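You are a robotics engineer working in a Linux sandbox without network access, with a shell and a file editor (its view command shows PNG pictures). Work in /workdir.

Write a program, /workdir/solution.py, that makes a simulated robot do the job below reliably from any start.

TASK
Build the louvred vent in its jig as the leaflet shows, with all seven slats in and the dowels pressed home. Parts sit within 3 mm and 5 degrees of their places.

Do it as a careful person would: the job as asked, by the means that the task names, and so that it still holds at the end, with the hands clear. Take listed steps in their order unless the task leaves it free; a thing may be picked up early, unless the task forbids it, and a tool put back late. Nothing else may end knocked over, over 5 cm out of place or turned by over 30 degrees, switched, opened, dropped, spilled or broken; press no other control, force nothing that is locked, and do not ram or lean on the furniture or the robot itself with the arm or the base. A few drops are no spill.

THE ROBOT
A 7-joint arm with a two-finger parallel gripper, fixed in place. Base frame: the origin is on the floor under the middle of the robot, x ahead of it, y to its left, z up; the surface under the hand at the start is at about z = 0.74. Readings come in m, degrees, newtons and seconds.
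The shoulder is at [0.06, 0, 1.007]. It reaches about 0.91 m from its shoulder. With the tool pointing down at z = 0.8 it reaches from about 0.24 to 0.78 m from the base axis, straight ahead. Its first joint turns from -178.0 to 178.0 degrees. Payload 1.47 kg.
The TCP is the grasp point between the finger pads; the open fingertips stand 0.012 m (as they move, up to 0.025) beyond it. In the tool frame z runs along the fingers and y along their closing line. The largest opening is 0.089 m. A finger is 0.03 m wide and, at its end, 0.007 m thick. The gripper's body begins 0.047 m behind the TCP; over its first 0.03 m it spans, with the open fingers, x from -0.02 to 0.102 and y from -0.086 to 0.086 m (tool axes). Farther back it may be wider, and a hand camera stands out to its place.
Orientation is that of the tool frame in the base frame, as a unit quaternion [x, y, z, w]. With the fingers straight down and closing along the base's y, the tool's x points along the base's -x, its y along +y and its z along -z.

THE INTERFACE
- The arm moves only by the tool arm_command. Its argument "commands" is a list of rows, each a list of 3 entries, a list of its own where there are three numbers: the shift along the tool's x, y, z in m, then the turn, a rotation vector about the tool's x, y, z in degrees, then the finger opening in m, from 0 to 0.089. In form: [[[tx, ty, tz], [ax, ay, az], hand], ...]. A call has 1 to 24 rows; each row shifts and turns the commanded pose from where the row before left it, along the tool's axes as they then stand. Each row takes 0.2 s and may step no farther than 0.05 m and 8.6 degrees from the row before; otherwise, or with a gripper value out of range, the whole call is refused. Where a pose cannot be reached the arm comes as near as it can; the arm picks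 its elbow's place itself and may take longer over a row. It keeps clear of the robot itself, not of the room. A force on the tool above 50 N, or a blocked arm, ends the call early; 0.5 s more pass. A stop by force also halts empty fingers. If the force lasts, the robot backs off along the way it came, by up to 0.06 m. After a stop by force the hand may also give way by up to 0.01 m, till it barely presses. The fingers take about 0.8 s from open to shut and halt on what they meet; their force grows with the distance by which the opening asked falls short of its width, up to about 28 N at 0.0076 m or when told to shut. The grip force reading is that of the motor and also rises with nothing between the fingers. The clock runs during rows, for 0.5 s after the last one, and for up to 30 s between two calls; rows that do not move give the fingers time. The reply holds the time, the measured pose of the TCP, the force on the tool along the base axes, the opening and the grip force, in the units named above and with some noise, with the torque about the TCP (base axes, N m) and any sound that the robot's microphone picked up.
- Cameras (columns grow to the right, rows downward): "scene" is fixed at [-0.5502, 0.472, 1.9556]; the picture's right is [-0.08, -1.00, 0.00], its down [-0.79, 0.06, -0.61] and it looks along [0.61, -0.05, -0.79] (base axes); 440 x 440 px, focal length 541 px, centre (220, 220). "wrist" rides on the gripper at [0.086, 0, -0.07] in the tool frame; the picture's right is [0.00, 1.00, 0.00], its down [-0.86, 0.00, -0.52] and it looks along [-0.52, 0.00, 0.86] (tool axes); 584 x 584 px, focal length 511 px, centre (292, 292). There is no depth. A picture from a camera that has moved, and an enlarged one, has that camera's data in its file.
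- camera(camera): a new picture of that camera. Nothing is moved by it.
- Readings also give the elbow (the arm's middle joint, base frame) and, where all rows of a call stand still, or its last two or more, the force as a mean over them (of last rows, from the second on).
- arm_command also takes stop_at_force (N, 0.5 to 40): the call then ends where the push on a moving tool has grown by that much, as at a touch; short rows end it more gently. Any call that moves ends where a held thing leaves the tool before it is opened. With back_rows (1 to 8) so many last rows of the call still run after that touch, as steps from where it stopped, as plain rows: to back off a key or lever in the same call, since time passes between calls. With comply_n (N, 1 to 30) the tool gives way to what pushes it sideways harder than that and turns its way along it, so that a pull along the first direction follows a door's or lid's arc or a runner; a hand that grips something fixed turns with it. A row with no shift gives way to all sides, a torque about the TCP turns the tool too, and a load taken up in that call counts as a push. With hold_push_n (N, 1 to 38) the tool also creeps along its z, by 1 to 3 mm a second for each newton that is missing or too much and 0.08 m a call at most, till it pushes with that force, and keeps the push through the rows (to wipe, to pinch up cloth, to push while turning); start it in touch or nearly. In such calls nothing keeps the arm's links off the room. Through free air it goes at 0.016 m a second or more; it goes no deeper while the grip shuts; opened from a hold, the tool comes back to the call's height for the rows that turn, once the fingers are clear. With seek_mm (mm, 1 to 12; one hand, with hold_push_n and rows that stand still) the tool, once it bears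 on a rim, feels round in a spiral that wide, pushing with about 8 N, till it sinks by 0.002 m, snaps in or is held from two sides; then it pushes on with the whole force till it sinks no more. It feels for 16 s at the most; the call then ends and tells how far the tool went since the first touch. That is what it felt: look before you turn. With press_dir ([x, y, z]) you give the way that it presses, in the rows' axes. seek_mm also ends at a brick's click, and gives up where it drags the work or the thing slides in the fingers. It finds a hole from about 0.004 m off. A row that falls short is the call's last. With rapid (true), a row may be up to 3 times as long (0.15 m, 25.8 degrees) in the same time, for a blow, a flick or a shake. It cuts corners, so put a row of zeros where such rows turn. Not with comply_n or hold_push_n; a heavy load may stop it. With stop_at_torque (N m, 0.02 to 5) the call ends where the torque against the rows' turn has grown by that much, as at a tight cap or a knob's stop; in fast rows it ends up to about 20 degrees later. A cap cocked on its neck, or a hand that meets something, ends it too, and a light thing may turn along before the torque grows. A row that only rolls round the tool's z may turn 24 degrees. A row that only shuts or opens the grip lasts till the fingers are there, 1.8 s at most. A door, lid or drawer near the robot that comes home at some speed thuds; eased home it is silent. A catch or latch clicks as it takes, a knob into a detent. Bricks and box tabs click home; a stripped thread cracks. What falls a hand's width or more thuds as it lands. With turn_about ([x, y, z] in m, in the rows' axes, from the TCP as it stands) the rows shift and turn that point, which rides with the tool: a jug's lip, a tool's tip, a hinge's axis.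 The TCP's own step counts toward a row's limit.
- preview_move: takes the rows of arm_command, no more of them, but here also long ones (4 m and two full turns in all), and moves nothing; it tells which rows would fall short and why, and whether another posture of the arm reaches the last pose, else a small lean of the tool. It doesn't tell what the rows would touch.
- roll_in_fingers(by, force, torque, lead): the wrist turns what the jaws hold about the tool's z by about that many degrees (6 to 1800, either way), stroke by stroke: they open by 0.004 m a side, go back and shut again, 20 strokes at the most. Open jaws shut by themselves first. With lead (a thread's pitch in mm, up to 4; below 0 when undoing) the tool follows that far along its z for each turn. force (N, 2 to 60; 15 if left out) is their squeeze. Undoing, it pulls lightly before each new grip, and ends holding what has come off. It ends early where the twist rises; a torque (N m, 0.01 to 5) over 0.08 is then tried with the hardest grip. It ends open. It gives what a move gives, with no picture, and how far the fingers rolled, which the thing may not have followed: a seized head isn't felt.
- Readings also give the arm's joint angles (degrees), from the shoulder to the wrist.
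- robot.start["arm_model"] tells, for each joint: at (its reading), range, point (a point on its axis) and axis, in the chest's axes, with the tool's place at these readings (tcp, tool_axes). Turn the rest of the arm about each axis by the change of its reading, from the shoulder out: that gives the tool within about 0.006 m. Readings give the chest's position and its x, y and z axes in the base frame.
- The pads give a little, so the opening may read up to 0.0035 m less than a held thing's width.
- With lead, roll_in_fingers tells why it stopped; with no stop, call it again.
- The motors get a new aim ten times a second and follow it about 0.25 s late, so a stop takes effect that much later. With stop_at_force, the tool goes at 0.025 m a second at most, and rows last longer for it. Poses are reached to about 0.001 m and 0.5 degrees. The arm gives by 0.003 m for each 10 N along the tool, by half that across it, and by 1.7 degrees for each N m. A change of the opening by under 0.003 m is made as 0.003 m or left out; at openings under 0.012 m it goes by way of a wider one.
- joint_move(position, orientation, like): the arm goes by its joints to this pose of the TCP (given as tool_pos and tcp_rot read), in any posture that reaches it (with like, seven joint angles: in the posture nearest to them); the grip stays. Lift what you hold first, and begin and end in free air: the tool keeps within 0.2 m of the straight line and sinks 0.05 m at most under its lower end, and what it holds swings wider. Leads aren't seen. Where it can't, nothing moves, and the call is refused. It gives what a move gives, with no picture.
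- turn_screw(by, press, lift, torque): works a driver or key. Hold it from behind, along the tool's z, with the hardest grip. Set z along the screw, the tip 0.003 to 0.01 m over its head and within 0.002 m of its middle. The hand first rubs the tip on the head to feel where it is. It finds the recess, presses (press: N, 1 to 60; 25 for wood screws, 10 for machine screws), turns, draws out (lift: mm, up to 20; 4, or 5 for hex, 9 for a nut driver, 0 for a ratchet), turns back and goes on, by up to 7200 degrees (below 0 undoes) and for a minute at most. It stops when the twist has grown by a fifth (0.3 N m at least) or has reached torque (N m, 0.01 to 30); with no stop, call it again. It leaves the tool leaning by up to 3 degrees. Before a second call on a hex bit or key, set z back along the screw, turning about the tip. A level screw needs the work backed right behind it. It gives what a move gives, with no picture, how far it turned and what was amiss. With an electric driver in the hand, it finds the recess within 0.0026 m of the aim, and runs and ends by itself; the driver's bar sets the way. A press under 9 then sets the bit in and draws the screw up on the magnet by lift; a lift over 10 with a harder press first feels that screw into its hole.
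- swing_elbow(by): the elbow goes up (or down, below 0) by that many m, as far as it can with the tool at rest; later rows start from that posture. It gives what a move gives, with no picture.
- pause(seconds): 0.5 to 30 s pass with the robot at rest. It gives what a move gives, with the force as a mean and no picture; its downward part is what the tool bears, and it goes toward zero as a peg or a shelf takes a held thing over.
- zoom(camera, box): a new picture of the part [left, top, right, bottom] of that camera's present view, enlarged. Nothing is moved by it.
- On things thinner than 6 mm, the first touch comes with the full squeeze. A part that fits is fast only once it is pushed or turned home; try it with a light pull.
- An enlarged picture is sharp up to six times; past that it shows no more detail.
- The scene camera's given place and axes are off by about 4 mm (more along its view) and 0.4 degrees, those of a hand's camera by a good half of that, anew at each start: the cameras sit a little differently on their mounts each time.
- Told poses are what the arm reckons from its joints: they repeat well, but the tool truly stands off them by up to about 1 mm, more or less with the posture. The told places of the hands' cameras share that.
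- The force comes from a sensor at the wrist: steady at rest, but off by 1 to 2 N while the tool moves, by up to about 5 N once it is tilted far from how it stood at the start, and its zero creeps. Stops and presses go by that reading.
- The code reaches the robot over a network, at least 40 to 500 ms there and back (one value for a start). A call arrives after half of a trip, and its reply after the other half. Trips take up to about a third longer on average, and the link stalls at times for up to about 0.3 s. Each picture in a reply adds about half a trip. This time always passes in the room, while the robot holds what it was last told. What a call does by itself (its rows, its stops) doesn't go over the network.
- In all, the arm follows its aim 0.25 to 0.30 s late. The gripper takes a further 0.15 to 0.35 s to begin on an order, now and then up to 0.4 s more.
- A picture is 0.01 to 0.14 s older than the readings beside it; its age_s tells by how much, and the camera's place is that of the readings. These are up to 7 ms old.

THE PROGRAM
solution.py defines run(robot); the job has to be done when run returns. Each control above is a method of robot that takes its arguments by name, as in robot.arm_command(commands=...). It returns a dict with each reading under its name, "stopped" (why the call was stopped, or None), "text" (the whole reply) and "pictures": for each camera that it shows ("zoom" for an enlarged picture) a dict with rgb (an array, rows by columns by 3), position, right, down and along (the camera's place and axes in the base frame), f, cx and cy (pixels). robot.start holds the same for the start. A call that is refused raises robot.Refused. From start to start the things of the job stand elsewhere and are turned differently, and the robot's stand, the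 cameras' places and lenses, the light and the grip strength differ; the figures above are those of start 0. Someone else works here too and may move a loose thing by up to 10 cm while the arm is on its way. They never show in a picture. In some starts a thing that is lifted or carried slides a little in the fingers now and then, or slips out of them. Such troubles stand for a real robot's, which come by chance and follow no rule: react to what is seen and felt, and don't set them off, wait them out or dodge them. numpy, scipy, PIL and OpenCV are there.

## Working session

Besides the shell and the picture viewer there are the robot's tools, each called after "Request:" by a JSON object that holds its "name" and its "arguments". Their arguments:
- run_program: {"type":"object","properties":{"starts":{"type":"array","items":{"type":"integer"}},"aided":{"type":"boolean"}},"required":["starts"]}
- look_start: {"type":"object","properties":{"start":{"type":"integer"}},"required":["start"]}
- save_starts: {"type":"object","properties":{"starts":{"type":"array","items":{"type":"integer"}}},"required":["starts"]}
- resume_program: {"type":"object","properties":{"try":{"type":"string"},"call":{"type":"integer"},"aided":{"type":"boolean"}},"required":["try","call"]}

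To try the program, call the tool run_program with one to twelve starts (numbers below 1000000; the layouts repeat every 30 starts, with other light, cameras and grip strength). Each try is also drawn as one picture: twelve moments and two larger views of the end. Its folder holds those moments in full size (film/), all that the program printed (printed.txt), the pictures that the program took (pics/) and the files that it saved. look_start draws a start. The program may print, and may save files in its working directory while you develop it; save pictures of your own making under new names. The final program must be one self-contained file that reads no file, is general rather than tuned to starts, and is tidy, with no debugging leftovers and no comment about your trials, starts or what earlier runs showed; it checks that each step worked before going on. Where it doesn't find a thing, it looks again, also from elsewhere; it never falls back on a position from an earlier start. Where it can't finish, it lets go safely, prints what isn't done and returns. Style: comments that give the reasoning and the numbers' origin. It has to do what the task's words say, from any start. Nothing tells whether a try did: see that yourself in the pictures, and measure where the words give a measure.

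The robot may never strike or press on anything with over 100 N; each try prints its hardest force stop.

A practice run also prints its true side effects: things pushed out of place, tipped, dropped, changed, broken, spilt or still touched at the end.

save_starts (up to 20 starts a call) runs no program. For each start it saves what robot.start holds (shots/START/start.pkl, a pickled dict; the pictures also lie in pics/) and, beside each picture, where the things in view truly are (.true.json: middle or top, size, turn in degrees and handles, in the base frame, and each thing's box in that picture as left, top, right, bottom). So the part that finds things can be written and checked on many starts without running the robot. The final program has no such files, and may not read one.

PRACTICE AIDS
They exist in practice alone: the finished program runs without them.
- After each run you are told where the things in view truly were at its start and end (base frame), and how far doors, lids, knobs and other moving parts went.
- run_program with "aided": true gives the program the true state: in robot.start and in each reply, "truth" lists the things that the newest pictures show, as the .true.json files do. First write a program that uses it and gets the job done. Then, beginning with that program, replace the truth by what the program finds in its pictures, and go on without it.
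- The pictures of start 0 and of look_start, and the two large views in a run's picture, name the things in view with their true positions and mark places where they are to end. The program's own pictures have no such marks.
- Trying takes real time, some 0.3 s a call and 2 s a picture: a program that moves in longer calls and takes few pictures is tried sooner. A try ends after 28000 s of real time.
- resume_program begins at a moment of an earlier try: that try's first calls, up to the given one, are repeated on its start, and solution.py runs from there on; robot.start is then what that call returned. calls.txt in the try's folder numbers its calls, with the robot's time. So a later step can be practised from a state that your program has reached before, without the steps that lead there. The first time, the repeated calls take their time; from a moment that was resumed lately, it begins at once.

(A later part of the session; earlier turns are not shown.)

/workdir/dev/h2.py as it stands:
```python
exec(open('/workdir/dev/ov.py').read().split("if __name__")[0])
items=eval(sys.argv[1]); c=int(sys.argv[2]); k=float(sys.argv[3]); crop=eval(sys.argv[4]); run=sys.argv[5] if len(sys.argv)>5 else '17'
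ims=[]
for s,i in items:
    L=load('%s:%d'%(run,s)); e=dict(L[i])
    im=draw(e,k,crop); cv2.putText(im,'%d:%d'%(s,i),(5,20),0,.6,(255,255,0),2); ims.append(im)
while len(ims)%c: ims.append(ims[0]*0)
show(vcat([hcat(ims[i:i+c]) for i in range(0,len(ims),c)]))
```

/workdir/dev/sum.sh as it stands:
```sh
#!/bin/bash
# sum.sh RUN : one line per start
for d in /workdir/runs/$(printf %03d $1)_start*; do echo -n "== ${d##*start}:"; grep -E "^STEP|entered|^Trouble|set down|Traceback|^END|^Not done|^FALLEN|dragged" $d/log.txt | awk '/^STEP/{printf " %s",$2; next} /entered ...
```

```bash
cd /workdir; dev/sum.sh 31; ls runs | sed 's/.*start//' | sort -n | uniq -c | tr '\n' ' '; grep -n "Trouble" -B6 -A6 runs/031_start15/log.txt | cut -c1-170 | head -30
```

```text
== 11: 0x 1 2 3 4 5 6 7 8 9 10 11 12 13 14d 15[part slipped out of the fingers.] 15 16d END 1112.3
== 15: 0[left jamb is not where it was.] 0x 1 2 3 4 5 6 7 8 9 10 11 12 13 14d 15 16d END 1179.3
== 2: 0[left jamb is not where it was.] 0 1 2 3 4 5 6 7 8 9 10 11d 12d 13d 14d 15 16 END 1321.2
== 8: 0 1 2 3 4 5 6 7 8 9 10 11 12 13 14d 15[part slipped out of the fingers.] 15[part slipped out of the fingers.] 15 16 END 1253.2
      6 0       5 1       6 2       4 3       7 4       4 5       5 6       3 7       7 8       4 9       3 10       6 11      12 12       4 13       1 14       5 15       3 19       1 30 18-JIG [500.5 259.5 751.9  -0.1] cam [-0.19  1.06  5.28  0.09 -0.01  0.03]
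19-TAKE stock pic 11 ['left jamb', 'right jamb']
20-STOCK [('cover strip', 559, 694, 747, 174), ('cover strip', 501, 584, 747, 1), ('left jamb', 480, 429, 763, -172), ('end rail', 403, -202, 763, 91), ('end rail', 393, 
21-STEP 0 left jamb call 30 t 63.5 real 63
22-    at [480.2 429.3 847.8   8.1] q [45 32  1 93  0 55 37] off [ 0.19 -0.06 -0.36]
23-    close see_part pic 11 None
24:Trouble: the left jamb is not where it was.
25-  recover call 33 w 0.0888 [480.4 429.4 848.2   8.3] [45. 32.  1. 93. -0. 55. 37.]
26-    call 37 t 79.1 F [0.3, 0.2, -0.4] M [-0.02, 0.04, 0.01] w 0.0888 
27-TAKE stock pic 13 ['left jamb']
28-    at [ 440.7  635.5 1081.2   59.1] q [60 25 -1 83  1 30  0] off [ 0.12 -0.73  0.46]
29-    at [ 628.8  600.7 1079.6   46.5] q [48 42 -3 62  3 24 -2] off [ 0.16  0.41 -0.16]
30-    at [ 709.5  419.  1086.1   32.8] q [35 43 -5 48  5 58 -2] off [ 0.34 -0.31  0.16]
```

```bash
cd /workdir && for s in 15 2; do grep -E "^STOCK" runs/031_start$s/log.txt | grep -oE "\('left jamb[^)]*\)"; done; for s in 11 15; do awk '/^STEP 0/,/^STEP 1/' runs/031_start$s/log.txt | grep -vE " at \[|STOCK" | tail -32 | cut -c1-150; done
```

```text
('left jamb', 480, 429, 763, -172)
('left jamb', 548, 434, 763, -172)
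('left jamb', 412, 220, 763, -8)
('left jamb', 490, 239, 763, -8)
  picked left jamb grip [ -0.    -0.    19.94   0.   180.     0.  ] cost 0.0 w 0.024
    call 39 t 86.1 F [-0.2, 0.2, -0.7] M [-0.03, -0.02, 0.01] w 0.024 
    grain 0.68 [ 0.17 -0.11  0.19]
    close see_hold pic 12 None
    hold pic 12 True [ 0.17  0.   -0.11  0.19]
    call 41 t 88.8 F [-0.5, 0.1, -0.8] M [-0.01, -0.06, 0.01] w 0.024 
    call 42 t 93.4 F [-4.0, -0.6, 1.1] M [0.01, -0.17, 0.0] w 0.024 
    call 43 t 94.9 F [-0.4, -0.4, -0.5] M [0.02, 0.12, -0.01] w 0.024 stopped in row 5: the force on the tool changed by as much as was aske
    call 44 t 96.1 F [-0.2, -0.3, -1.0] M [0.0, -0.01, 0.03] w 0.024 
    grain 0.62 [-0.28  0.06 -1.36]
    hold pic 13 True [ 0.41 -0.37 -0.26 -1.53]
    seat error 4.9 0.9 1.8
  entered False aim (0, 0) drift [0. 0. 0. 0.]
    call 46 t 98.0 F [-0.2, -0.1, -1.1] M [-0.01, -0.03, 0.03] w 0.024 
    call 47 t 100.0 F [-0.4, 0.0, -1.3] M [0.0, -0.05, 0.0] w 0.024 
  backed out True
    call 49 t 101.7 F [0.2, 0.1, -1.0] M [-0.01, 0.03, 0.01] w 0.024 
    call 50 t 102.6 F [-0.2, 0.4, -0.7] M [-0.06, -0.03, 0.01] w 0.024 
    grain 0.58 [ 0.01 -0.04 -0.03]
    hold pic 14 True [ 0.2  -0.01 -0.16 -0.08]
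    call 53 t 106.1 F [-0.4, 0.4, -0.9] M [-0.06, -0.05, 0.01] w 0.024 
    call 54 t 110.7 F [-0.5, -1.9, -0.4] M [-0.07, -0.06, 0.01] w 0.024 
    call 55 t 112.2 F [-0.1, -0.8, 0.7] M [0.02, -0.01, 0.02] w 0.024 
    grain 0.62 [-0.02  0.08 -0.07]
    hold pic 15 True [-0.01 -0.    0.05 -0.07]
    seat error -0.3 0.3 0.1
  entered True aim (0, 0) drift [0. 0. 0. 0.]
    fit look_into_jig pic 16 d [ 0.16  0.34  0.    0.    0.   -0.  ] share 0.72 n 196
  frame [('left jamb', array([ 0.2, 82.3, 23. , -0. ]))]
    fit see_seated pic 16 d [ 0.18  0.29 -0.27  0.    0.   -0.  ] share 0.78 n 272
  checked, left -0.3
STEP 1 right jamb call 61 t 121.8 real 140
TAKE stock pic 13 ['left jamb']
STEP 0 left jamb call 56 t 110.2 real 108
    close see_part pic 21 [-0.9   0.15  0.    0.    0.   -0.03]
    call 61 t 127.8 F [0.1, 0.0, 0.1] M [0.01, 0.02, 0.02] w 0.0336 
    call 63 t 131.3 F [0.0, 0.2, -1.3] M [-0.02, 0.0, 0.02] w 0.024 
  picked left jamb grip [ -0.    -0.    19.94   0.   180.     0.  ] cost 0.0 w 0.024
    grain 0.74 [ 0.34 -1.76  0.01]
    hold pic 22 True [ 0.5  0.2 -2.   1.2]
    call 67 t 142.3 F [0.1, 0.3, -1.3] M [-0.04, 0.0, 0.0] w 0.024 
    call 68 t 146.9 F [-3.0, -1.3, 0.8] M [-0.08, -0.14, -0.1] w 0.024 
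    call 69 t 148.6 F [-7.8, -5.1, 12.0] M [-0.17, -0.04, -0.07] w 0.024 
    grain 0.69 [-0.4   0.21 -0.4 ]
    hold pic 23 True [-0.19  0.07  0.08 -0.7 ]
    seat error 5.7 1.6 0.9
  entered False aim (0, 0) drift [0. 0. 0. 0.]
    call 71 t 150.7 F [-5.5, -3.1, 6.4] M [-0.12, -0.12, -0.09] w 0.024 
    call 72 t 152.7 F [0.3, 0.3, -1.4] M [-0.03, 0.03, 0.0] w 0.024 
  backed out True
    grain 0.71 [ 0.01 -0.02  0.02]
    hold pic 24 True [ 0.3  -0.04 -0.24 -0.25]
    call 75 t 156.6 F [0.3, 0.2, -1.2] M [-0.03, 0.04, 0.02] w 0.024 
    call 76 t 161.3 F [-2.7, -0.4, 0.2] M [-0.05, -0.09, -0.09] w 0.024 
    call 77 t 162.9 F [-2.5, -1.7, 3.3] M [-0.09, 0.44, -0.01] w 0.024 
    grain 0.68 [-0.12  0.2   0.38]
    hold pic 25 True [ 0.19 -0.06  0.08  0.16]
    seat error 0.7 0.8 0.6
  entered True aim (0, 0) drift [0. 0. 0. 0.]
    fit look_into_jig pic 26 d [ 0.61 -0.07  0.    0.    0.    0.08] share 0.80 n 216
  frame [('left jamb', array([ 0.6, 81.9, 23. ,  0.1]))]
    fit see_seated pic 26 d [ 0.59 -0.12 -0.3   0.    0.    0.09] share 0.85 n 289
  checked, left -0.3
STEP 1 right jamb call 83 t 173.6 real 191
```

Request:
{"name": "run_program", "arguments": {"starts": [31,37,40,42,46,47,48,49]}}

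```text
start 31: the program ran to its end; ended at 1729 s after 734 calls; force stops 0; side effects: none; picture: runs/032_start31/film.png
truly, at the start (base frame, m): jamb middle [0.18, 0.566, 0.763], turned -137.0 degrees; end rail middle [0.36, 0.195, 0.763], turned -120.0 degrees; cover strip middle [0.15, 0.747, 0.747], turned 51.0 degrees; jamb middle [0.128, 0.605, 0.763], turned -131.0 degrees; end rail middle [0.414, 0.216, 0.763], turned 46.0 degrees; cover strip middle [-0.053, 0.763, 0.747], turned -169.0 degrees; slat middle [0.598, 0.36, 0.773], turned -55.0 degrees; slat middle [0.574, 0.341, 0.773], turned -55.0 degrees; slat middle [0.546, 0.326, 0.773], turned -55.0 degrees; slat middle [0.522, 0.307, 0.773], turned -55.0 degrees; slat middle [0.497, 0.287, 0.773], turned -55.0 degrees; slat middle [0.47, 0.273, 0.773], turned -55.0 degrees; slat middle [0.446, 0.253, 0.773], turned -55.0 degrees; dowel middle [0.651, 0.157, 0.745], turned -13.0 degrees; dowel middle [0.503, 0.134, 0.745], turned -84.0 degrees; dowel middle [0.446, 0.412, 0.745], turned -2.0 degrees
truly, at the end (base frame, m): jamb middle [0.253, 0.525, 0.775], turned -135.0 degrees; end rail middle [0.218, 0.373, 0.775], turned -135.0 degrees; cover strip middle [0.251, 0.527, 0.805], turned 45.0 degrees; end rail middle [0.404, 0.559, 0.775], turned 45.0 degrees; cover strip middle [0.372, 0.406, 0.805], turned -135.0 degrees; slat middle [0.377, 0.532, 0.777], turned 135.0 degrees; slat middle [0.355, 0.51, 0.777], turned 135.0 degrees; slat middle [0.333, 0.488, 0.777], turned 135.0 degrees; slat middle [0.311, 0.466, 0.777], turned 135.0 degrees; slat middle [0.289, 0.444, 0.777], turned 135.0 degrees; slat middle [0.267, 0.422, 0.777], turned -45.0 degrees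; slat middle [0.245, 0.4, 0.777], turned 135.0 degrees; dowel middle [0.446, 0.48, 0.797], turned 48.0 degrees; dowel middle [0.297, 0.332, 0.797], turned -137.0 degrees; dowel middle [0.176, 0.453, 0.797], turned 45.0 degrees; dowel middle [0.325, 0.601, 0.797], turned 78.0 degrees
Trouble: the part slipped out of the fingers.; Trouble: the part slipped out of the fingers.; END call 734 t 1728.1 real 2391

start 37: the program ran to its end; ended at 1049 s after 549 calls; force stops 0; side effects: none; picture: runs/032_start37/film.png
truly, at the start (base frame, m): jamb middle [0.424, 0.172, 0.763], turned 179.0 degrees; end rail middle [0.3, -0.299, 0.763], turned -178.0 degrees; cover strip middle [0.402, 0.378, 0.747], turned 169.0 degrees; jamb middle [0.461, 0.271, 0.763], turned -4.0 degrees; end rail middle [0.365, -0.239, 0.763], turned 1.0 degrees; cover strip middle [0.549, 0.486, 0.747], turned -173.0 degrees; slat middle [0.598, -0.271, 0.773], turned -106.0 degrees; slat middle [0.567, -0.264, 0.773], turned -106.0 degrees; slat middle [0.539, -0.252, 0.773], turned -106.0 degrees; slat middle [0.508, -0.245, 0.773], turned -106.0 degrees; slat middle [0.478, -0.238, 0.773], turned -106.0 degrees; slat middle [0.449, -0.226, 0.773], turned -106.0 degrees; slat middle [0.419, -0.219, 0.773], turned -106.0 degrees; dowel middle [0.345, -0.413, 0.745], turned 148.0 degrees; dowel middle [0.673, -0.184, 0.745], turned -158.0 degrees; leaflet middle [0.744, 0.077, 0.873], turned -91.0 degrees
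truly, at the end (base frame, m): jamb middle [0.451, 0.092, 0.775], turned 180.0 degrees; end rail middle [0.319, 0.01, 0.775], turned -180.0 degrees; cover strip middle [0.451, 0.096, 0.805], turned -180.0 degrees; jamb middle [0.45, -0.072, 0.775], turned 180.0 degrees; end rail middle [0.581, 0.01, 0.775], turned 0.0 degrees; cover strip middle [0.451, -0.076, 0.805], turned 0.0 degrees; slat middle [0.543, 0.009, 0.777], turned 90.0 degrees; slat middle [0.512, 0.01, 0.777], turned 90.0 degrees; slat middle [0.481, 0.009, 0.777], turned 90.0 degrees; slat middle [0.45, 0.01, 0.777], turned 90.0 degrees; slat middle [0.419, 0.01, 0.777], turned 90.0 degrees; slat middle [0.388, 0.01, 0.777], turned 90.0 degrees; slat middle [0.357, 0.009, 0.777], turned 90.0 degrees; dowel middle [0.346, 0.096, 0.797], turned 6.0 degrees; dowel middle [0.556, 0.096, 0.797], turned 0.0 degrees; dowel middle [0.345, -0.076, 0.797], turned 174.0 degrees
END call 549 t 1049.3 real 1687

start 40: the program ran to its end; ended at 1658 s after 830 calls; force stops 1, the hardest at 73 N; side effects: none; picture: runs/032_start40/film.png
truly, at the start (base frame, m): jamb middle [0.509, 0.264, 0.763], turned 3.0 degrees; end rail middle [0.296, -0.223, 0.763], turned -4.0 degrees; cover strip middle [0.451, 0.388, 0.747], turned 3.0 degrees; jamb middle [0.486, 0.324, 0.763], turned -178.0 degrees; end rail middle [0.349, -0.335, 0.763], turned -7.0 degrees; cover strip middle [0.418, 0.538, 0.747], turned -38.0 degrees; slat middle [0.571, -0.189, 0.773], turned -103.0 degrees; slat middle [0.54, -0.185, 0.773], turned -103.0 degrees; slat middle [0.51, -0.174, 0.773], turned -103.0 degrees; slat middle [0.48, -0.169, 0.773], turned -103.0 degrees; slat middle [0.449, -0.164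, 0.773], turned -103.0 degrees; slat middle [0.42, -0.154, 0.773], turned -103.0 degrees; slat middle [0.389, -0.149, 0.773], turned -103.0 degrees; dowel middle [0.268, -0.049, 0.745], turned 156.0 degrees; slat block middle [0.48, -0.169, 0.752], turned -103.0 degrees; leaflet middle [0.776, -0.017, 0.873], turned -93.0 degrees
truly, at the end (base frame, m): jamb middle [0.45, 0.142, 0.775], turned 180.0 degrees; end rail middle [0.319, 0.06, 0.775], turned 0.0 degrees; cover strip middle [0.451, 0.146, 0.805], turned 0.0 degrees; jamb middle [0.45, -0.022, 0.775], turned 180.0 degrees; end rail middle [0.581, 0.06, 0.775], turned 0.0 degrees; cover strip middle [0.45, -0.026, 0.805], turned -180.0 degrees; slat middle [0.543, 0.06, 0.777], turned 90.0 degrees; slat middle [0.512, 0.059, 0.777], turned 90.0 degrees; slat middle [0.481, 0.06, 0.777], turned 90.0 degrees; slat middle [0.45, 0.06, 0.777], turned 90.0 degrees; slat middle [0.419, 0.06, 0.777], turned 90.0 degrees; slat middle [0.388, 0.06, 0.777], turned 90.0 degrees; slat middle [0.357, 0.06, 0.777], turned 90.0 degrees; dowel middle [0.345, -0.026, 0.797], turned -25.0 degrees; dowel middle [0.345, 0.146, 0.797], turned 172.0 degrees; dowel middle [0.555, 0.146, 0.797], turned -176.0 degrees
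Trouble: the right jamb is not where it was.; Trouble: the slat 6 is not seen in its place.; Trouble: a change of posture was stopped.; Trouble: the part slipped out of the fingers.; END call 830 t 1657.4 real 2345

start 42: the program ran to its end; ended at 1145 s after 574 calls; force stops 0; side effects: none; picture: runs/032_start42/film.png
truly, at the start (base frame, m): jamb middle [0.407, 0.156, 0.763], turned 177.0 degrees; end rail middle [0.305, -0.228, 0.763], turned 8.0 degrees; cover strip middle [0.564, 0.335, 0.747], turned 179.0 degrees; jamb middle [0.453, 0.256, 0.763], turned -178.0 degrees; end rail middle [0.354, -0.194, 0.763], turned -1.0 degrees; cover strip middle [0.576, 0.44, 0.747], turned -4.0 degrees; slat middle [0.603, -0.215, 0.773], turned -87.0 degrees; slat middle [0.572, -0.219, 0.773], turned -87.0 degrees; slat middle [0.541, -0.216, 0.773], turned -87.0 degrees; slat middle [0.51, -0.22, 0.773], turned -87.0 degrees; slat middle [0.48, -0.223, 0.773], turned -87.0 degrees; slat middle [0.448, -0.221, 0.773], turned -87.0 degrees; slat middle [0.418, -0.224, 0.773], turned -87.0 degrees; dowel middle [0.363, -0.416, 0.745], turned -141.0 degrees; dowel middle [0.26, -0.259, 0.745], turned 166.0 degrees; dowel middle [0.581, -0.421, 0.745], turned 13.0 degrees
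truly, at the end (base frame, m): jamb middle [0.45, 0.092, 0.775], turned -180.0 degrees; end rail middle [0.319, 0.01, 0.775], turned 0.0 degrees; cover strip middle [0.45, 0.095, 0.805], turned -180.0 degrees; jamb middle [0.45, -0.073, 0.775], turned 180.0 degrees; end rail middle [0.581, 0.01, 0.775], turned 0.0 degrees; cover strip middle [0.45, -0.077, 0.805], turned 180.0 degrees; slat middle [0.543, 0.009, 0.777], turned 90.0 degrees; slat middle [0.512, 0.009, 0.777], turned 90.0 degrees; slat middle [0.481, 0.01, 0.777], turned 90.0 degrees; slat middle [0.45, 0.01, 0.777], turned 90.0 degrees; slat middle [0.419, 0.01, 0.777], turned 90.0 degrees; slat middle [0.388, 0.01, 0.777], turned 90.0 degrees; slat middle [0.357, 0.009, 0.777], turned 90.0 degrees; dowel middle [0.555, -0.076, 0.797], turned 172.0 degrees; dowel middle [0.345, 0.095, 0.797], turned 168.0 degrees; dowel middle [0.345, -0.076, 0.797], turned -2.0 degrees
Trouble: the left jamb is not where it was.; END call 574 t 1144.4 real 1784

start 46: the program ran to its end; ended at 1404 s after 608 calls; force stops 0; side effects: none; picture: runs/032_start46/film.png
truly, at the start (base frame, m): jamb middle [0.406, 0.569, 0.763], turned 133.0 degrees; end rail middle [0.348, 0.135, 0.763], turned -141.0 degrees; cover strip middle [0.076, 0.686, 0.747], turned 36.0 degrees; jamb middle [0.105, 0.545, 0.763], turned -132.0 degrees; end rail middle [0.419, 0.146, 0.763], turned 46.0 degrees; cover strip middle [0.172, 0.514, 0.747], turned 50.0 degrees; slat middle [0.566, 0.361, 0.773], turned -44.0 degrees; slat middle [0.546, 0.338, 0.773], turned -44.0 degrees; slat middle [0.522, 0.318, 0.773], turned -44.0 degrees; slat middle [0.501, 0.294, 0.773], turned -44.0 degrees;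 slat middle [0.481, 0.271, 0.773], turned -44.0 degrees; slat middle [0.457, 0.251, 0.773], turned -44.0 degrees; slat middle [0.437, 0.228, 0.773], turned -44.0 degrees; dowel middle [0.494, 0.005, 0.745], turned -68.0 degrees; dowel middle [0.789, 0.371, 0.745], turned 118.0 degrees; dowel middle [0.33, 0.225, 0.745], turned -148.0 degrees
truly, at the end (base frame, m): jamb middle [0.253, 0.454, 0.775], turned -135.0 degrees; end rail middle [0.219, 0.303, 0.775], turned -135.0 degrees; cover strip middle [0.372, 0.335, 0.805], turned -135.0 degrees; jamb middle [0.369, 0.338, 0.775], turned -135.0 degrees; end rail middle [0.404, 0.488, 0.775], turned 45.0 degrees; cover strip middle [0.251, 0.457, 0.805], turned 45.0 degrees; slat middle [0.377, 0.462, 0.777], turned 135.0 degrees; slat middle [0.355, 0.439, 0.777], turned 135.0 degrees; slat middle [0.333, 0.418, 0.777], turned 135.0 degrees; slat middle [0.311, 0.396, 0.777], turned 135.0 degrees; slat middle [0.289, 0.374, 0.777], turned 135.0 degrees; slat middle [0.267, 0.352, 0.777], turned 135.0 degrees; slat middle [0.246, 0.33, 0.777], turned 135.0 degrees; dowel middle [0.325, 0.531, 0.797], turned 48.0 degrees; dowel middle [0.446, 0.41, 0.797], turned -130.0 degrees; dowel middle [0.176, 0.382, 0.797], turned -140.0 degrees
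Trouble: the cover strip is not seen in the fingers.; END call 608 t 1403.1 real 2193

start 47: the program ran to its end; ended at 1375 s after 733 calls; force stops 0; side effects: none; picture: runs/032_start47/film.png
truly, at the start (base frame, m): jamb middle [0.427, 0.349, 0.763], turned 176.0 degrees; end rail middle [0.296, -0.094, 0.763], turned 1.0 degrees; cover strip middle [0.535, 0.489, 0.747], turned -176.0 degrees; jamb middle [0.423, 0.415, 0.763], turned 179.0 degrees; end rail middle [0.351, -0.048, 0.763], turned -3.0 degrees; cover strip middle [0.566, 0.608, 0.747], turned -159.0 degrees; slat middle [0.595, -0.09, 0.773], turned -90.0 degrees; slat middle [0.564, -0.092, 0.773], turned -90.0 degrees; slat middle [0.533, -0.088, 0.773], turned -90.0 degrees; slat middle [0.502, -0.09, 0.773], turned -90.0 degrees; slat middle [0.471, -0.092, 0.773], turned -90.0 degrees; slat middle [0.44, -0.088, 0.773], turned -90.0 degrees; slat middle [0.409, -0.09, 0.773], turned -90.0 degrees; dowel middle [0.67, -0.094, 0.745], turned -160.0 degrees; slat block middle [0.502, -0.09, 0.752], turned -90.0 degrees
truly, at the end (base frame, m): jamb middle [0.451, 0.242, 0.775], turned -180.0 degrees; end rail middle [0.319, 0.159, 0.775], turned 180.0 degrees; cover strip middle [0.451, 0.245, 0.805], turned 180.0 degrees; jamb middle [0.451, 0.077, 0.775], turned 180.0 degrees; end rail middle [0.581, 0.159, 0.775], turned 0.0 degrees; cover strip middle [0.451, 0.074, 0.805], turned 0.0 degrees; slat middle [0.543, 0.16, 0.777], turned 90.0 degrees; slat middle [0.512, 0.16, 0.777], turned 90.0 degrees; slat middle [0.481, 0.16, 0.777], turned 90.0 degrees; slat middle [0.45, 0.16, 0.777], turned 90.0 degrees; slat middle [0.419, 0.16, 0.777],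 turned 90.0 degrees; slat middle [0.388, 0.159, 0.777], turned 90.0 degrees; slat middle [0.357, 0.16, 0.777], turned 90.0 degrees; dowel middle [0.556, 0.246, 0.797], turned -177.0 degrees; dowel middle [0.346, 0.246, 0.797], turned 168.0 degrees; dowel middle [0.346, 0.074, 0.797], turned 167.0 degrees
Trouble: the part slipped out of the fingers.; Trouble: the part slipped out of the fingers.; Trouble: the part slipped out of the fingers.; END call 733 t 1374.8 real 2066

start 48: the program ran to its end; ended at 1095 s after 539 calls; force stops 0; side effects: none; picture: runs/032_start48/film.png
truly, at the start (base frame, m): jamb middle [0.201, 0.46, 0.763], turned -126.0 degrees; end rail middle [0.415, 0.076, 0.763], turned 36.0 degrees; cover strip middle [0.117, 0.59, 0.747], turned 46.0 degrees; jamb middle [0.198, 0.575, 0.763], turned -131.0 degrees; end rail middle [0.454, 0.167, 0.763], turned 28.0 degrees; cover strip middle [0.069, 0.635, 0.747], turned 40.0 degrees; slat middle [0.628, 0.348, 0.773], turned -42.0 degrees; slat middle [0.609, 0.324, 0.773], turned -42.0 degrees; slat middle [0.585, 0.303, 0.773], turned -42.0 degrees; slat middle [0.566, 0.279, 0.773], turned -42.0 degrees; slat middle [0.546, 0.255, 0.773], turned -42.0 degrees; slat middle [0.523, 0.235, 0.773], turned -42.0 degrees; slat middle [0.503, 0.211, 0.773], turned -42.0 degrees; dowel middle [0.619, 0.148, 0.745], turned 17.0 degrees; dowel middle [0.759, 0.305, 0.745], turned 136.0 degrees; dowel middle [0.562, 0.091, 0.745], turned -84.0 degrees
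truly, at the end (base frame, m): jamb middle [0.288, 0.419, 0.775], turned -135.0 degrees; end rail middle [0.254, 0.268, 0.775], turned 45.0 degrees; cover strip middle [0.286, 0.421, 0.805], turned 45.0 degrees; jamb middle [0.405, 0.303, 0.775], turned -135.0 degrees; end rail middle [0.439, 0.453, 0.775], turned 45.0 degrees; cover strip middle [0.408, 0.301, 0.805], turned 45.0 degrees; slat middle [0.413, 0.426, 0.777], turned 135.0 degrees; slat middle [0.39, 0.405, 0.777], turned 135.0 degrees; slat middle [0.368, 0.383, 0.777], turned 135.0 degrees; slat middle [0.347, 0.36, 0.777], turned 135.0 degrees; slat middle [0.325, 0.339, 0.777], turned 135.0 degrees; slat middle [0.303, 0.316, 0.777], turned 135.0 degrees; slat middle [0.281, 0.295, 0.777], turned 135.0 degrees; dowel middle [0.36, 0.496, 0.797], turned -135.0 degrees; dowel middle [0.333, 0.226, 0.797], turned 47.0 degrees; dowel middle [0.482, 0.375, 0.797], turned -133.0 degrees
END call 539 t 1094.6 real 1751

start 49: the program ran to its end; ended at 1220 s after 616 calls; force stops 0; side effects: none; picture: runs/032_start49/film.png
truly, at the start (base frame, m): jamb middle [0.187, 0.573, 0.763], turned -124.0 degrees; end rail middle [0.453, 0.108, 0.763], turned -141.0 degrees; cover strip middle [0.059, 0.673, 0.747], turned 44.0 degrees; jamb middle [0.125, 0.657, 0.763], turned 44.0 degrees; end rail middle [0.4, 0.236, 0.763], turned 43.0 degrees; cover strip middle [0.062, 0.799, 0.747], turned 37.0 degrees; slat middle [0.595, 0.393, 0.773], turned -41.0 degrees; slat middle [0.576, 0.369, 0.773], turned -41.0 degrees; slat middle [0.553, 0.348, 0.773], turned -41.0 degrees; slat middle [0.534, 0.323, 0.773], turned -41.0 degrees; slat middle [0.515, 0.299, 0.773],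 turned -41.0 degrees; slat middle [0.491, 0.278, 0.773], turned -41.0 degrees; slat middle [0.472, 0.253, 0.773], turned -41.0 degrees; dowel middle [0.327, 0.241, 0.745], turned 97.0 degrees; dowel middle [0.673, 0.518, 0.745], turned 19.0 degrees; dowel middle [0.498, 0.454, 0.745], turned -32.0 degrees
truly, at the end (base frame, m): jamb middle [0.253, 0.525, 0.775], turned -135.0 degrees; end rail middle [0.219, 0.374, 0.775], turned -135.0 degrees; cover strip middle [0.25, 0.528, 0.805], turned 45.0 degrees; jamb middle [0.37, 0.409, 0.775], turned -135.0 degrees; end rail middle [0.404, 0.559, 0.775], turned 45.0 degrees; cover strip middle [0.373, 0.407, 0.805], turned 45.0 degrees; slat middle [0.377, 0.532, 0.777], turned 135.0 degrees; slat middle [0.355, 0.51, 0.777], turned 135.0 degrees; slat middle [0.333, 0.488, 0.777], turned 135.0 degrees; slat middle [0.311, 0.467, 0.777], turned 135.0 degrees; slat middle [0.289, 0.445, 0.777], turned 135.0 degrees; slat middle [0.267, 0.423, 0.777], turned 135.0 degrees; slat middle [0.246, 0.4, 0.777], turned 135.0 degrees; dowel middle [0.176, 0.453, 0.797], turned 49.0 degrees; dowel middle [0.324, 0.602, 0.797], turned 79.0 degrees; dowel middle [0.446, 0.481, 0.797], turned 36.0 degrees
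Trouble: the left jamb is not where it was.; END call 616 t 1219.4 real 1871
```

```bash
cd /workdir; dev/sum.sh 32; n=$(grep -n "^STEP 9" runs/032_start40/log.txt | head -1 | cut -d: -f1); sed -n "$n,+75p" runs/032_start40/log.txt | grep -vE "STOCK|look_into|stage axis . .* False" | cut -c1-220
```

```text
== 31: 0 1[part slipped out of the fingers.]F 1 2 3 4 5[part slipped out of the fingers.]F 5ddd 6 7 8 9 10 11 12 13d 14d 15 16 END 1728.1
== 37: 0 1 2 3 4 5 6 7 8 9 10 11 12 13d 14d 15 16 END 1049.3
== 40: 0 1[right jamb is not where it was.] 1 2 3 4 5 6 7 8x 9xx[slat 6 is not seen in its place.]F 9d[a change of posture was stopped.]F 9d 10 11 12d 13d 14[part slipped out of the fingers.] 14d 15 16 END 1657.4
== 42: 0[left jamb is not where it was.] 0 1 2x 3 4 5 6 7 8 9 10 11 12 13 14d 15 16 END 1144.4
== 46: 0 1 2 3 4 5 6 7 8 9 10 11 12 13d 14d 15[cover strip is not seen in the fingers.]d 15 16 END 1403.1
== 47: 0[part slipped out of the fingers.]F 0dd 1 2 3 4 5 6 7 8 9 10 11 12[part slipped out of the fingers.] 12 13d 14d[part slipped out of the fingers.] 14 15 16x END 1374.8
== 48: 0 1 2 3 4 5 6 7 8 9 10 11 12 13 14d 15 16 END 1094.6
== 49: 0[left jamb is not where it was.] 0 1 2 3 4 5 6 7 8 9 10 11 12d 13d 14d 15 16d END 1219.4
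STEP 9 slat 6 call 267 t 574.3 real 679
    at [ 537.8 -185.1  875.2   77.7] q [ -30   19    0  109   25   62 -122] off [ 0.66  0.27 -0.39]
    close see_part pic 61 [-1.35  1.66  0.    0.    0.   -0.68]
    call 272 t 585.9 F [0.3, 0.2, 1.4] M [-0.12, 0.08, -0.04] w 0.0168 
    call 274 t 589.4 F [0.4, 0.1, 0.7] M [-0.08, 0.09, -0.03] w 0.0068 
  picked slat grip [ -2.59   0.    38.28 176.39   0.    35.89] cost 0.46 w 0.0068
    at [ 431.8   73.3  854.5 -106.9] q [   3  -13   23  160  -87   35 -156] off [ 0.67 -0.02  0.05]
    hold pic 62 True [ 2.37 -0.05 -0.09  0.  ]
    fit see_frame pic 62 d [ 1.71  0.91  0.02  0.    0.   -0.1 ] share 0.96 n 190
    call 278 t 601.1 F [0.2, -0.8, 0.7] M [0.11, 0.14, 0.04] w 0.0068 
    call 279 t 606.6 F [-1.1, 0.7, 4.6] M [-0.09, -0.01, -0.05] w 0.0072 
    call 280 t 607.6 F [-0.9, 0.5, 4.4] M [-0.09, -0.04, -0.02] w 0.0072 
    call 281 t 609.8 F [-0.5, -0.4, 2.6] M [-0.07, 0.02, 0.03] w 0.0072 stopped in row 7: the force on the tool changed by as much as was aske
    call 282 t 611.4 F [-3.1, 2.2, 5.0] M [-0.16, 0.04, -0.05] w 0.0072 
    hold pic 63 True [ 0.74  0.31 -0.47  0.09]
    seat error 30.9 0.1 0.5
  entered False aim (0, 0) drift [ 0.82 -1.21 -1.18 -0.07]
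    call 284 t 612.6 F [0.4, -0.2, 2.0] M [-0.04, 0.09, -0.01] w 0.0072 
    call 285 t 615.2 F [0.1, -1.2, 0.3] M [0.13, 0.11, 0.06] w 0.0072 
  backed out True
    hold pic 64 True [ 0.09 -0.06 -0.27  0.  ]
    fit see_frame pic 64 d [ 1.54  0.86  0.13  0.    0.   -0.06] share 0.90 n 171
    call 289 t 619.6 F [0.0, -0.9, 0.5] M [0.12, 0.12, 0.05] w 0.0072 
    call 290 t 625.0 F [0.0, -0.6, 0.5] M [0.09, 0.11, 0.02] w 0.0072 
    call 291 t 626.1 F [0.1, -0.6, 0.7] M [0.09, 0.14, 0.02] w 0.0072 
    call 292 t 628.6 F [-1.9, -0.3, 3.9] M [-0.25, 0.09, -0.08] w 0.0072 
    hold pic 65 True [ 0.17  0.16 -0.56  0.07]
    seat error 29.7 0.6 0.8
  entered False aim (0, 0) drift [ 0.81 -1.17 -0.99 -0.04]
    call 294 t 629.7 F [0.8, -0.6, 1.4] M [0.1, 0.13, 0.01] w 0.0072 
    call 295 t 632.4 F [0.2, -0.7, 0.7] M [0.11, 0.16, 0.0] w 0.0072 
  backed out True
    hold pic 66 True [ 0.04 -0.06 -0.12 -0.03]
    fit see_frame pic 66 d [ 1.48  0.84  0.53  0.    0.   -0.06] share 0.91 n 176
    call 298 t 635.7 F [0.8, -0.5, 0.8] M [0.09, 0.22, -0.04] w 0.0072 
    call 299 t 641.1 F [0.9, -0.4, 1.0] M [0.09, 0.11, -0.07] w 0.0072 
    call 300 t 642.2 F [1.0, -0.4, 1.0] M [0.1, 0.1, -0.06] w 0.0072 
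    call 301 t 644.7 F [0.0, 0.0, 3.7] M [-0.11, 0.1, 0.01] w 0.0072 
    hold pic 67 True [ 0.03  0.11 -0.16 -0.03]
    seat error 29.5 2.0 0.7
  entered True aim (1.5, 0) drift [ 0.78 -1.41 -0.66 -0.05]
    at [448.2 121.  971.6  90.1] q [ 12 -13   2 131   7  61 -79] off [-0.25 -0.01  0.09]
  frame [('left jamb', array([ 0.2, 82.2, 23. ,  0.2])), ('right jamb', array([ -0.4, -82.2,  23. ,   0.3]))]
    fit see_seated pic 68 d [-0.   -0.01 -6.33 -0.   -0.    0.  ] share 0.17 n 12
    at [448.4  -2.6 971.6 -89.9] q [  1 -15   2 132  -6  64  96] off [ 0.05 -0.02 -0.38]
  frame [('left jamb', array([ 0.6, 81.6, 23. ,  0.1])), ('right jamb', array([ -0.1, -82.1,  23. ,   0. ]))]
    fit see_seated pic 69 d [ 0.   -0.   -1.12  0.    0.   -0.  ] share 0.12 n 8
Trouble: the slat 6 is not seen in its place.
  recover call 312 w 0.0888 [448.4  -2.6 972.  -89.8] [  1. -15.   2. 132.  -6.  64.  96.]
    call 316 t 669.8 F [-0.1, -0.6, -0.2] M [0.06, 0.02, -0.05] w 0.0888 
TAKE stock pic 71 ['slat']
    at [ 336.7 -371.  1085.1  -53.3] q [-52 -26  -1 134   0  40   0] off [-0.58  0.42  0.53]
    at [ 578.8 -378.6 1085.1  -36.1] q [-41   9   5  98  -1  41   1] off [ 0.05 -0.06  0.45]
    at [ 572.2 -112.6 1085.1  -12.4] q [-12 -13   0 124   0  38   0] off [ 0.15 -0.06 -0.19]
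    at [ 324.  -106.9 1085.1  -22.1] q [-18 -67  -2 155  -3  60   3] off [-0.05 -0.01  0.04]
    at [ 325.3  141.6 1085.1   28.1] q [ 27 -63   0 154   1  58  -1] off [-0.37  0.35 -0.39]
    at [ 572.4  149.  1085.1   16.2] q [ 20 -12  -3 122  -1  38   1] off [-0.09  0.06 -0.45]
    at [ 578.7  416.1 1085.1   38.7] q [31 14  8 92 -3 43  2] off [ 0.29 -0.38  0.36]
    at [ 336.9  408.3 1085.1   55.9] q [ 54 -19   2 129   1  39  -1] off [ 0.38 -0.07  0.06]
    leftovers 8 pics cover 2.03 (array([ 510.6,   53.3,  782.3, -125.6]), array([0.35, 0.93, 0.11]))
    at [523.1  44.3 903.3 -35.6] q [ 21   0 -14 129  -5  46  46] off [0.03 0.36 0.28]
    at [ 501.7   40.8  903.3 -125.6] q [ 20   2 -13 125  -5  57 135] off [ 0.65 -0.13  0.05]
    at [498.1  62.2 903.3 144.4] q [  14    2   -7  124    5   58 -141] off [ 0.2  -0.28  0.3 ]
    at [519.5  65.7 903.3  54.4] q [ 13   1  -7 128   6  47 -52] off [-0.21 -0.26  0.05]
    leftovers 12 pics cover 9.66 (array([ 513.8,   60. ,  779.9, -123.4]), array([ 0.38, -0.92, -0.12]))
    fit find_fallen pic 71 d [ 6.47  1.52 -0.15 -0.96  0.63  3.42] share 0.74 n 1862
    fit find_fallen pic 71 d [ 0.1   0.5   0.11 -0.05 -0.06  0.49] share 0.78 n 1970
FALLEN slat [(array([ 509.7,   54.5,  780.5, -124.6]), array([0.32, 0.94, 0.13]))]
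STEP 9 slat 6 call 347 t 740.3 real 921
    at [533.   66.3 865.6  49.1] q [  8   5  -8 132  43  40 -84] off [-0.14 -0.22 -0.1 ]
```

```bash
cd /workdir && n=$(grep -n "^STEP 9" runs/032_start40/log.txt | sed -n 2p | cut -d: -f1); sed -n "$n,+42p" runs/032_start40/log.txt | grep -vE "STOCK|look_into|stage axis . .* False" | cut -c1-330; python dev/h2.py '[(40,62),(40,63),(40,67),(40,68),(40,69),(40,70)]' 3 0.9 'None' 32
```

```text
STEP 9 slat 6 call 347 t 740.3 real 921
    at [533.   66.3 865.6  49.1] q [  8   5  -8 132  43  40 -84] off [-0.14 -0.22 -0.1 ]
    close see_part pic 83 [ 0.82 -0.67  1.02 -0.54  0.17  0.14]
    call 351 t 755.4 F [0.5, 0.0, 1.1] M [-0.1, 0.12, 0.0] w 0.06 
    call 353 t 758.7 F [0.3, -0.3, 0.7] M [-0.03, 0.1, -0.01] w 0.05 
  picked slat grip [   5.36   23.87   -0.    -41.77 -100.84  100.84] cost 2.0 w 0.05
    at [ 499.8 -173.8  869.3  -13.5] q [ -2  50 -29  68  10 111 -17] off [ 0.33 -0.37 -0.54]
    call 356 t 767.9 F [1.0, -0.7, -3.0] M [0.18, 0.55, -0.09] w 0.05 stopped in row 12: the force on the tool changed by as much as was ask
    call 358 t 769.7 F [1.3, -1.0, -3.3] M [0.17, 0.47, -0.12] w 0.05 
    call 360 t 773.5 F [1.3, -1.0, -2.7] M [0.2, 0.53, -0.12] w 0.05 stopped in row 11: the force on the tool changed by as much as was ask
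    call 363 t 778.2 F [1.2, -1.0, -2.5] M [0.19, 0.52, -0.11] w 0.05 stopped in row 11: the force on the tool changed by as much as was ask
    call 365 t 780.2 F [1.2, -1.0, -4.0] M [0.18, 0.54, -0.13] w 0.05 
    call 367 t 785.8 F [1.4, -0.6, -2.3] M [0.16, 0.51, -0.07] w 0.05 stopped in row 19: the force on the tool changed by as much as was ask
  set down [ 481.5 -170.1  823.4 -132.3]
  stage axis 0 open True 224
    TEXT 372 [56.1, 44.0, -44.3, 115.0, -25.5, 66.5, 126.1] 0, 0.0001, 1.0]] | stops so far: 1, the hardest at 73 N | stopped: the force on the tool passed its limit at 73 N (the readings are from after the stop); the commanded pose is now the measured one
Trouble: a change of posture was stopped.
  recover call 372 w 0.0884 [492.1 -58.1 803.4 -87.6] [ 56.  44. -44. 115. -26.  66. 126.]
    call 376 t 804.1 F [0.9, -1.4, -4.0] M [-0.42, 0.21, -0.2] w 0.0888 
TAKE stock pic 85 ['slat']
    call 379 t 813.4 F [0.5, 0.2, 1.0] M [-0.11, 0.15, -0.03] w 0.0888 
    call 380 t 814.3 F [0.4, -0.2, 1.4] M [-0.09, 0.16, -0.02] w 0.0888 
    at [ 413.5  411.  1085.1   49.3] q [ 49 -10   1 120   0  38   0] off [0.07 0.15 0.23]
    at [ 657.2  418.2 1085.1   35. ] q [38 28 -4 72  3 49 -2] off [-0.37  0.32 -0.16]
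    at [ 652.   150.4 1085.1   14.3] q [ 26   3 -12 106   1  40  -1] off [-0.05  0.02  0.38]
    at [ 403.8  144.8 1085.1   22.8] q [ 26 -45  -3 147  -3  47   3] off [ 0.01 -0.2   0.31]
    at [ 403.1 -109.5 1085.1  -17.7] q [-17 -48   0 148   0  49   0] off [-0.17 -0.14  0.08]
    at [ 652.  -113.4 1085.1  -10.8] q [-13   2   2 108   0  40   0] off [0.1  0.2  0.59]
    at [ 657.5 -380.4 1085.1  -32.5] q [-27  24  -8  79   4  46  -3] off [0.01 0.1  0.31]
    at [ 413.3 -373.7 1085.1  -46.6] q [-45 -15  -2 126   0  39   0] off [-0.59  0.11 -0.06]
    leftovers 8 pics cover 0.05 (array([ 480.8, -170.9,  839.4,   35.4]), array([ 1.  , -0.01, -0.03]))
    at [ 492.8 -180.4  944.4  -42.3] q [-34  -3  12 126  -2  52  21] off [-0.32  0.03  0.28]
    at [ 471.2 -181.4  944.4 -132.3] q [-34  -1  12 122  -6  62 114] off [ 0.3  -0.01 -0.05]
    at [ 470.2 -159.7  944.4  137.7] q [ -29    0    7  120    2   66 -161] off [-0.31  0.44  0.09]
    at [ 491.8 -158.7  944.4   47.7] q [-28  -2   6 124   7  56 -74] off [0.41 0.12 0.06]
    leftovers 12 pics cover 2.00 (array([ 477.2, -169.8,  822.3,   79.6]), array([ 1.  ,  0.  , -0.05]))
    fit find_fallen pic 85 d [ 1.23 -1.14  0.75 -1.08  2.55  0.37] share 0.64 n 781
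    fit find_fallen pic 85 d [ 0.04 -0.    0.11 -0.06  0.14  0.02] share 0.67 n 808
FALLEN slat [(array([ 476.3, -168.6,  823.5, -145.1]), array([-1.  , -0.  ,  0.01]))]
STEP 9 slat 6 call 410 t 879.5 real 1098
    at [ 451.7 -272.6  827.7 -103.7] q [-50  43  -6  90  43  96  31] off [ 0.44 -0.19  0.13]
```

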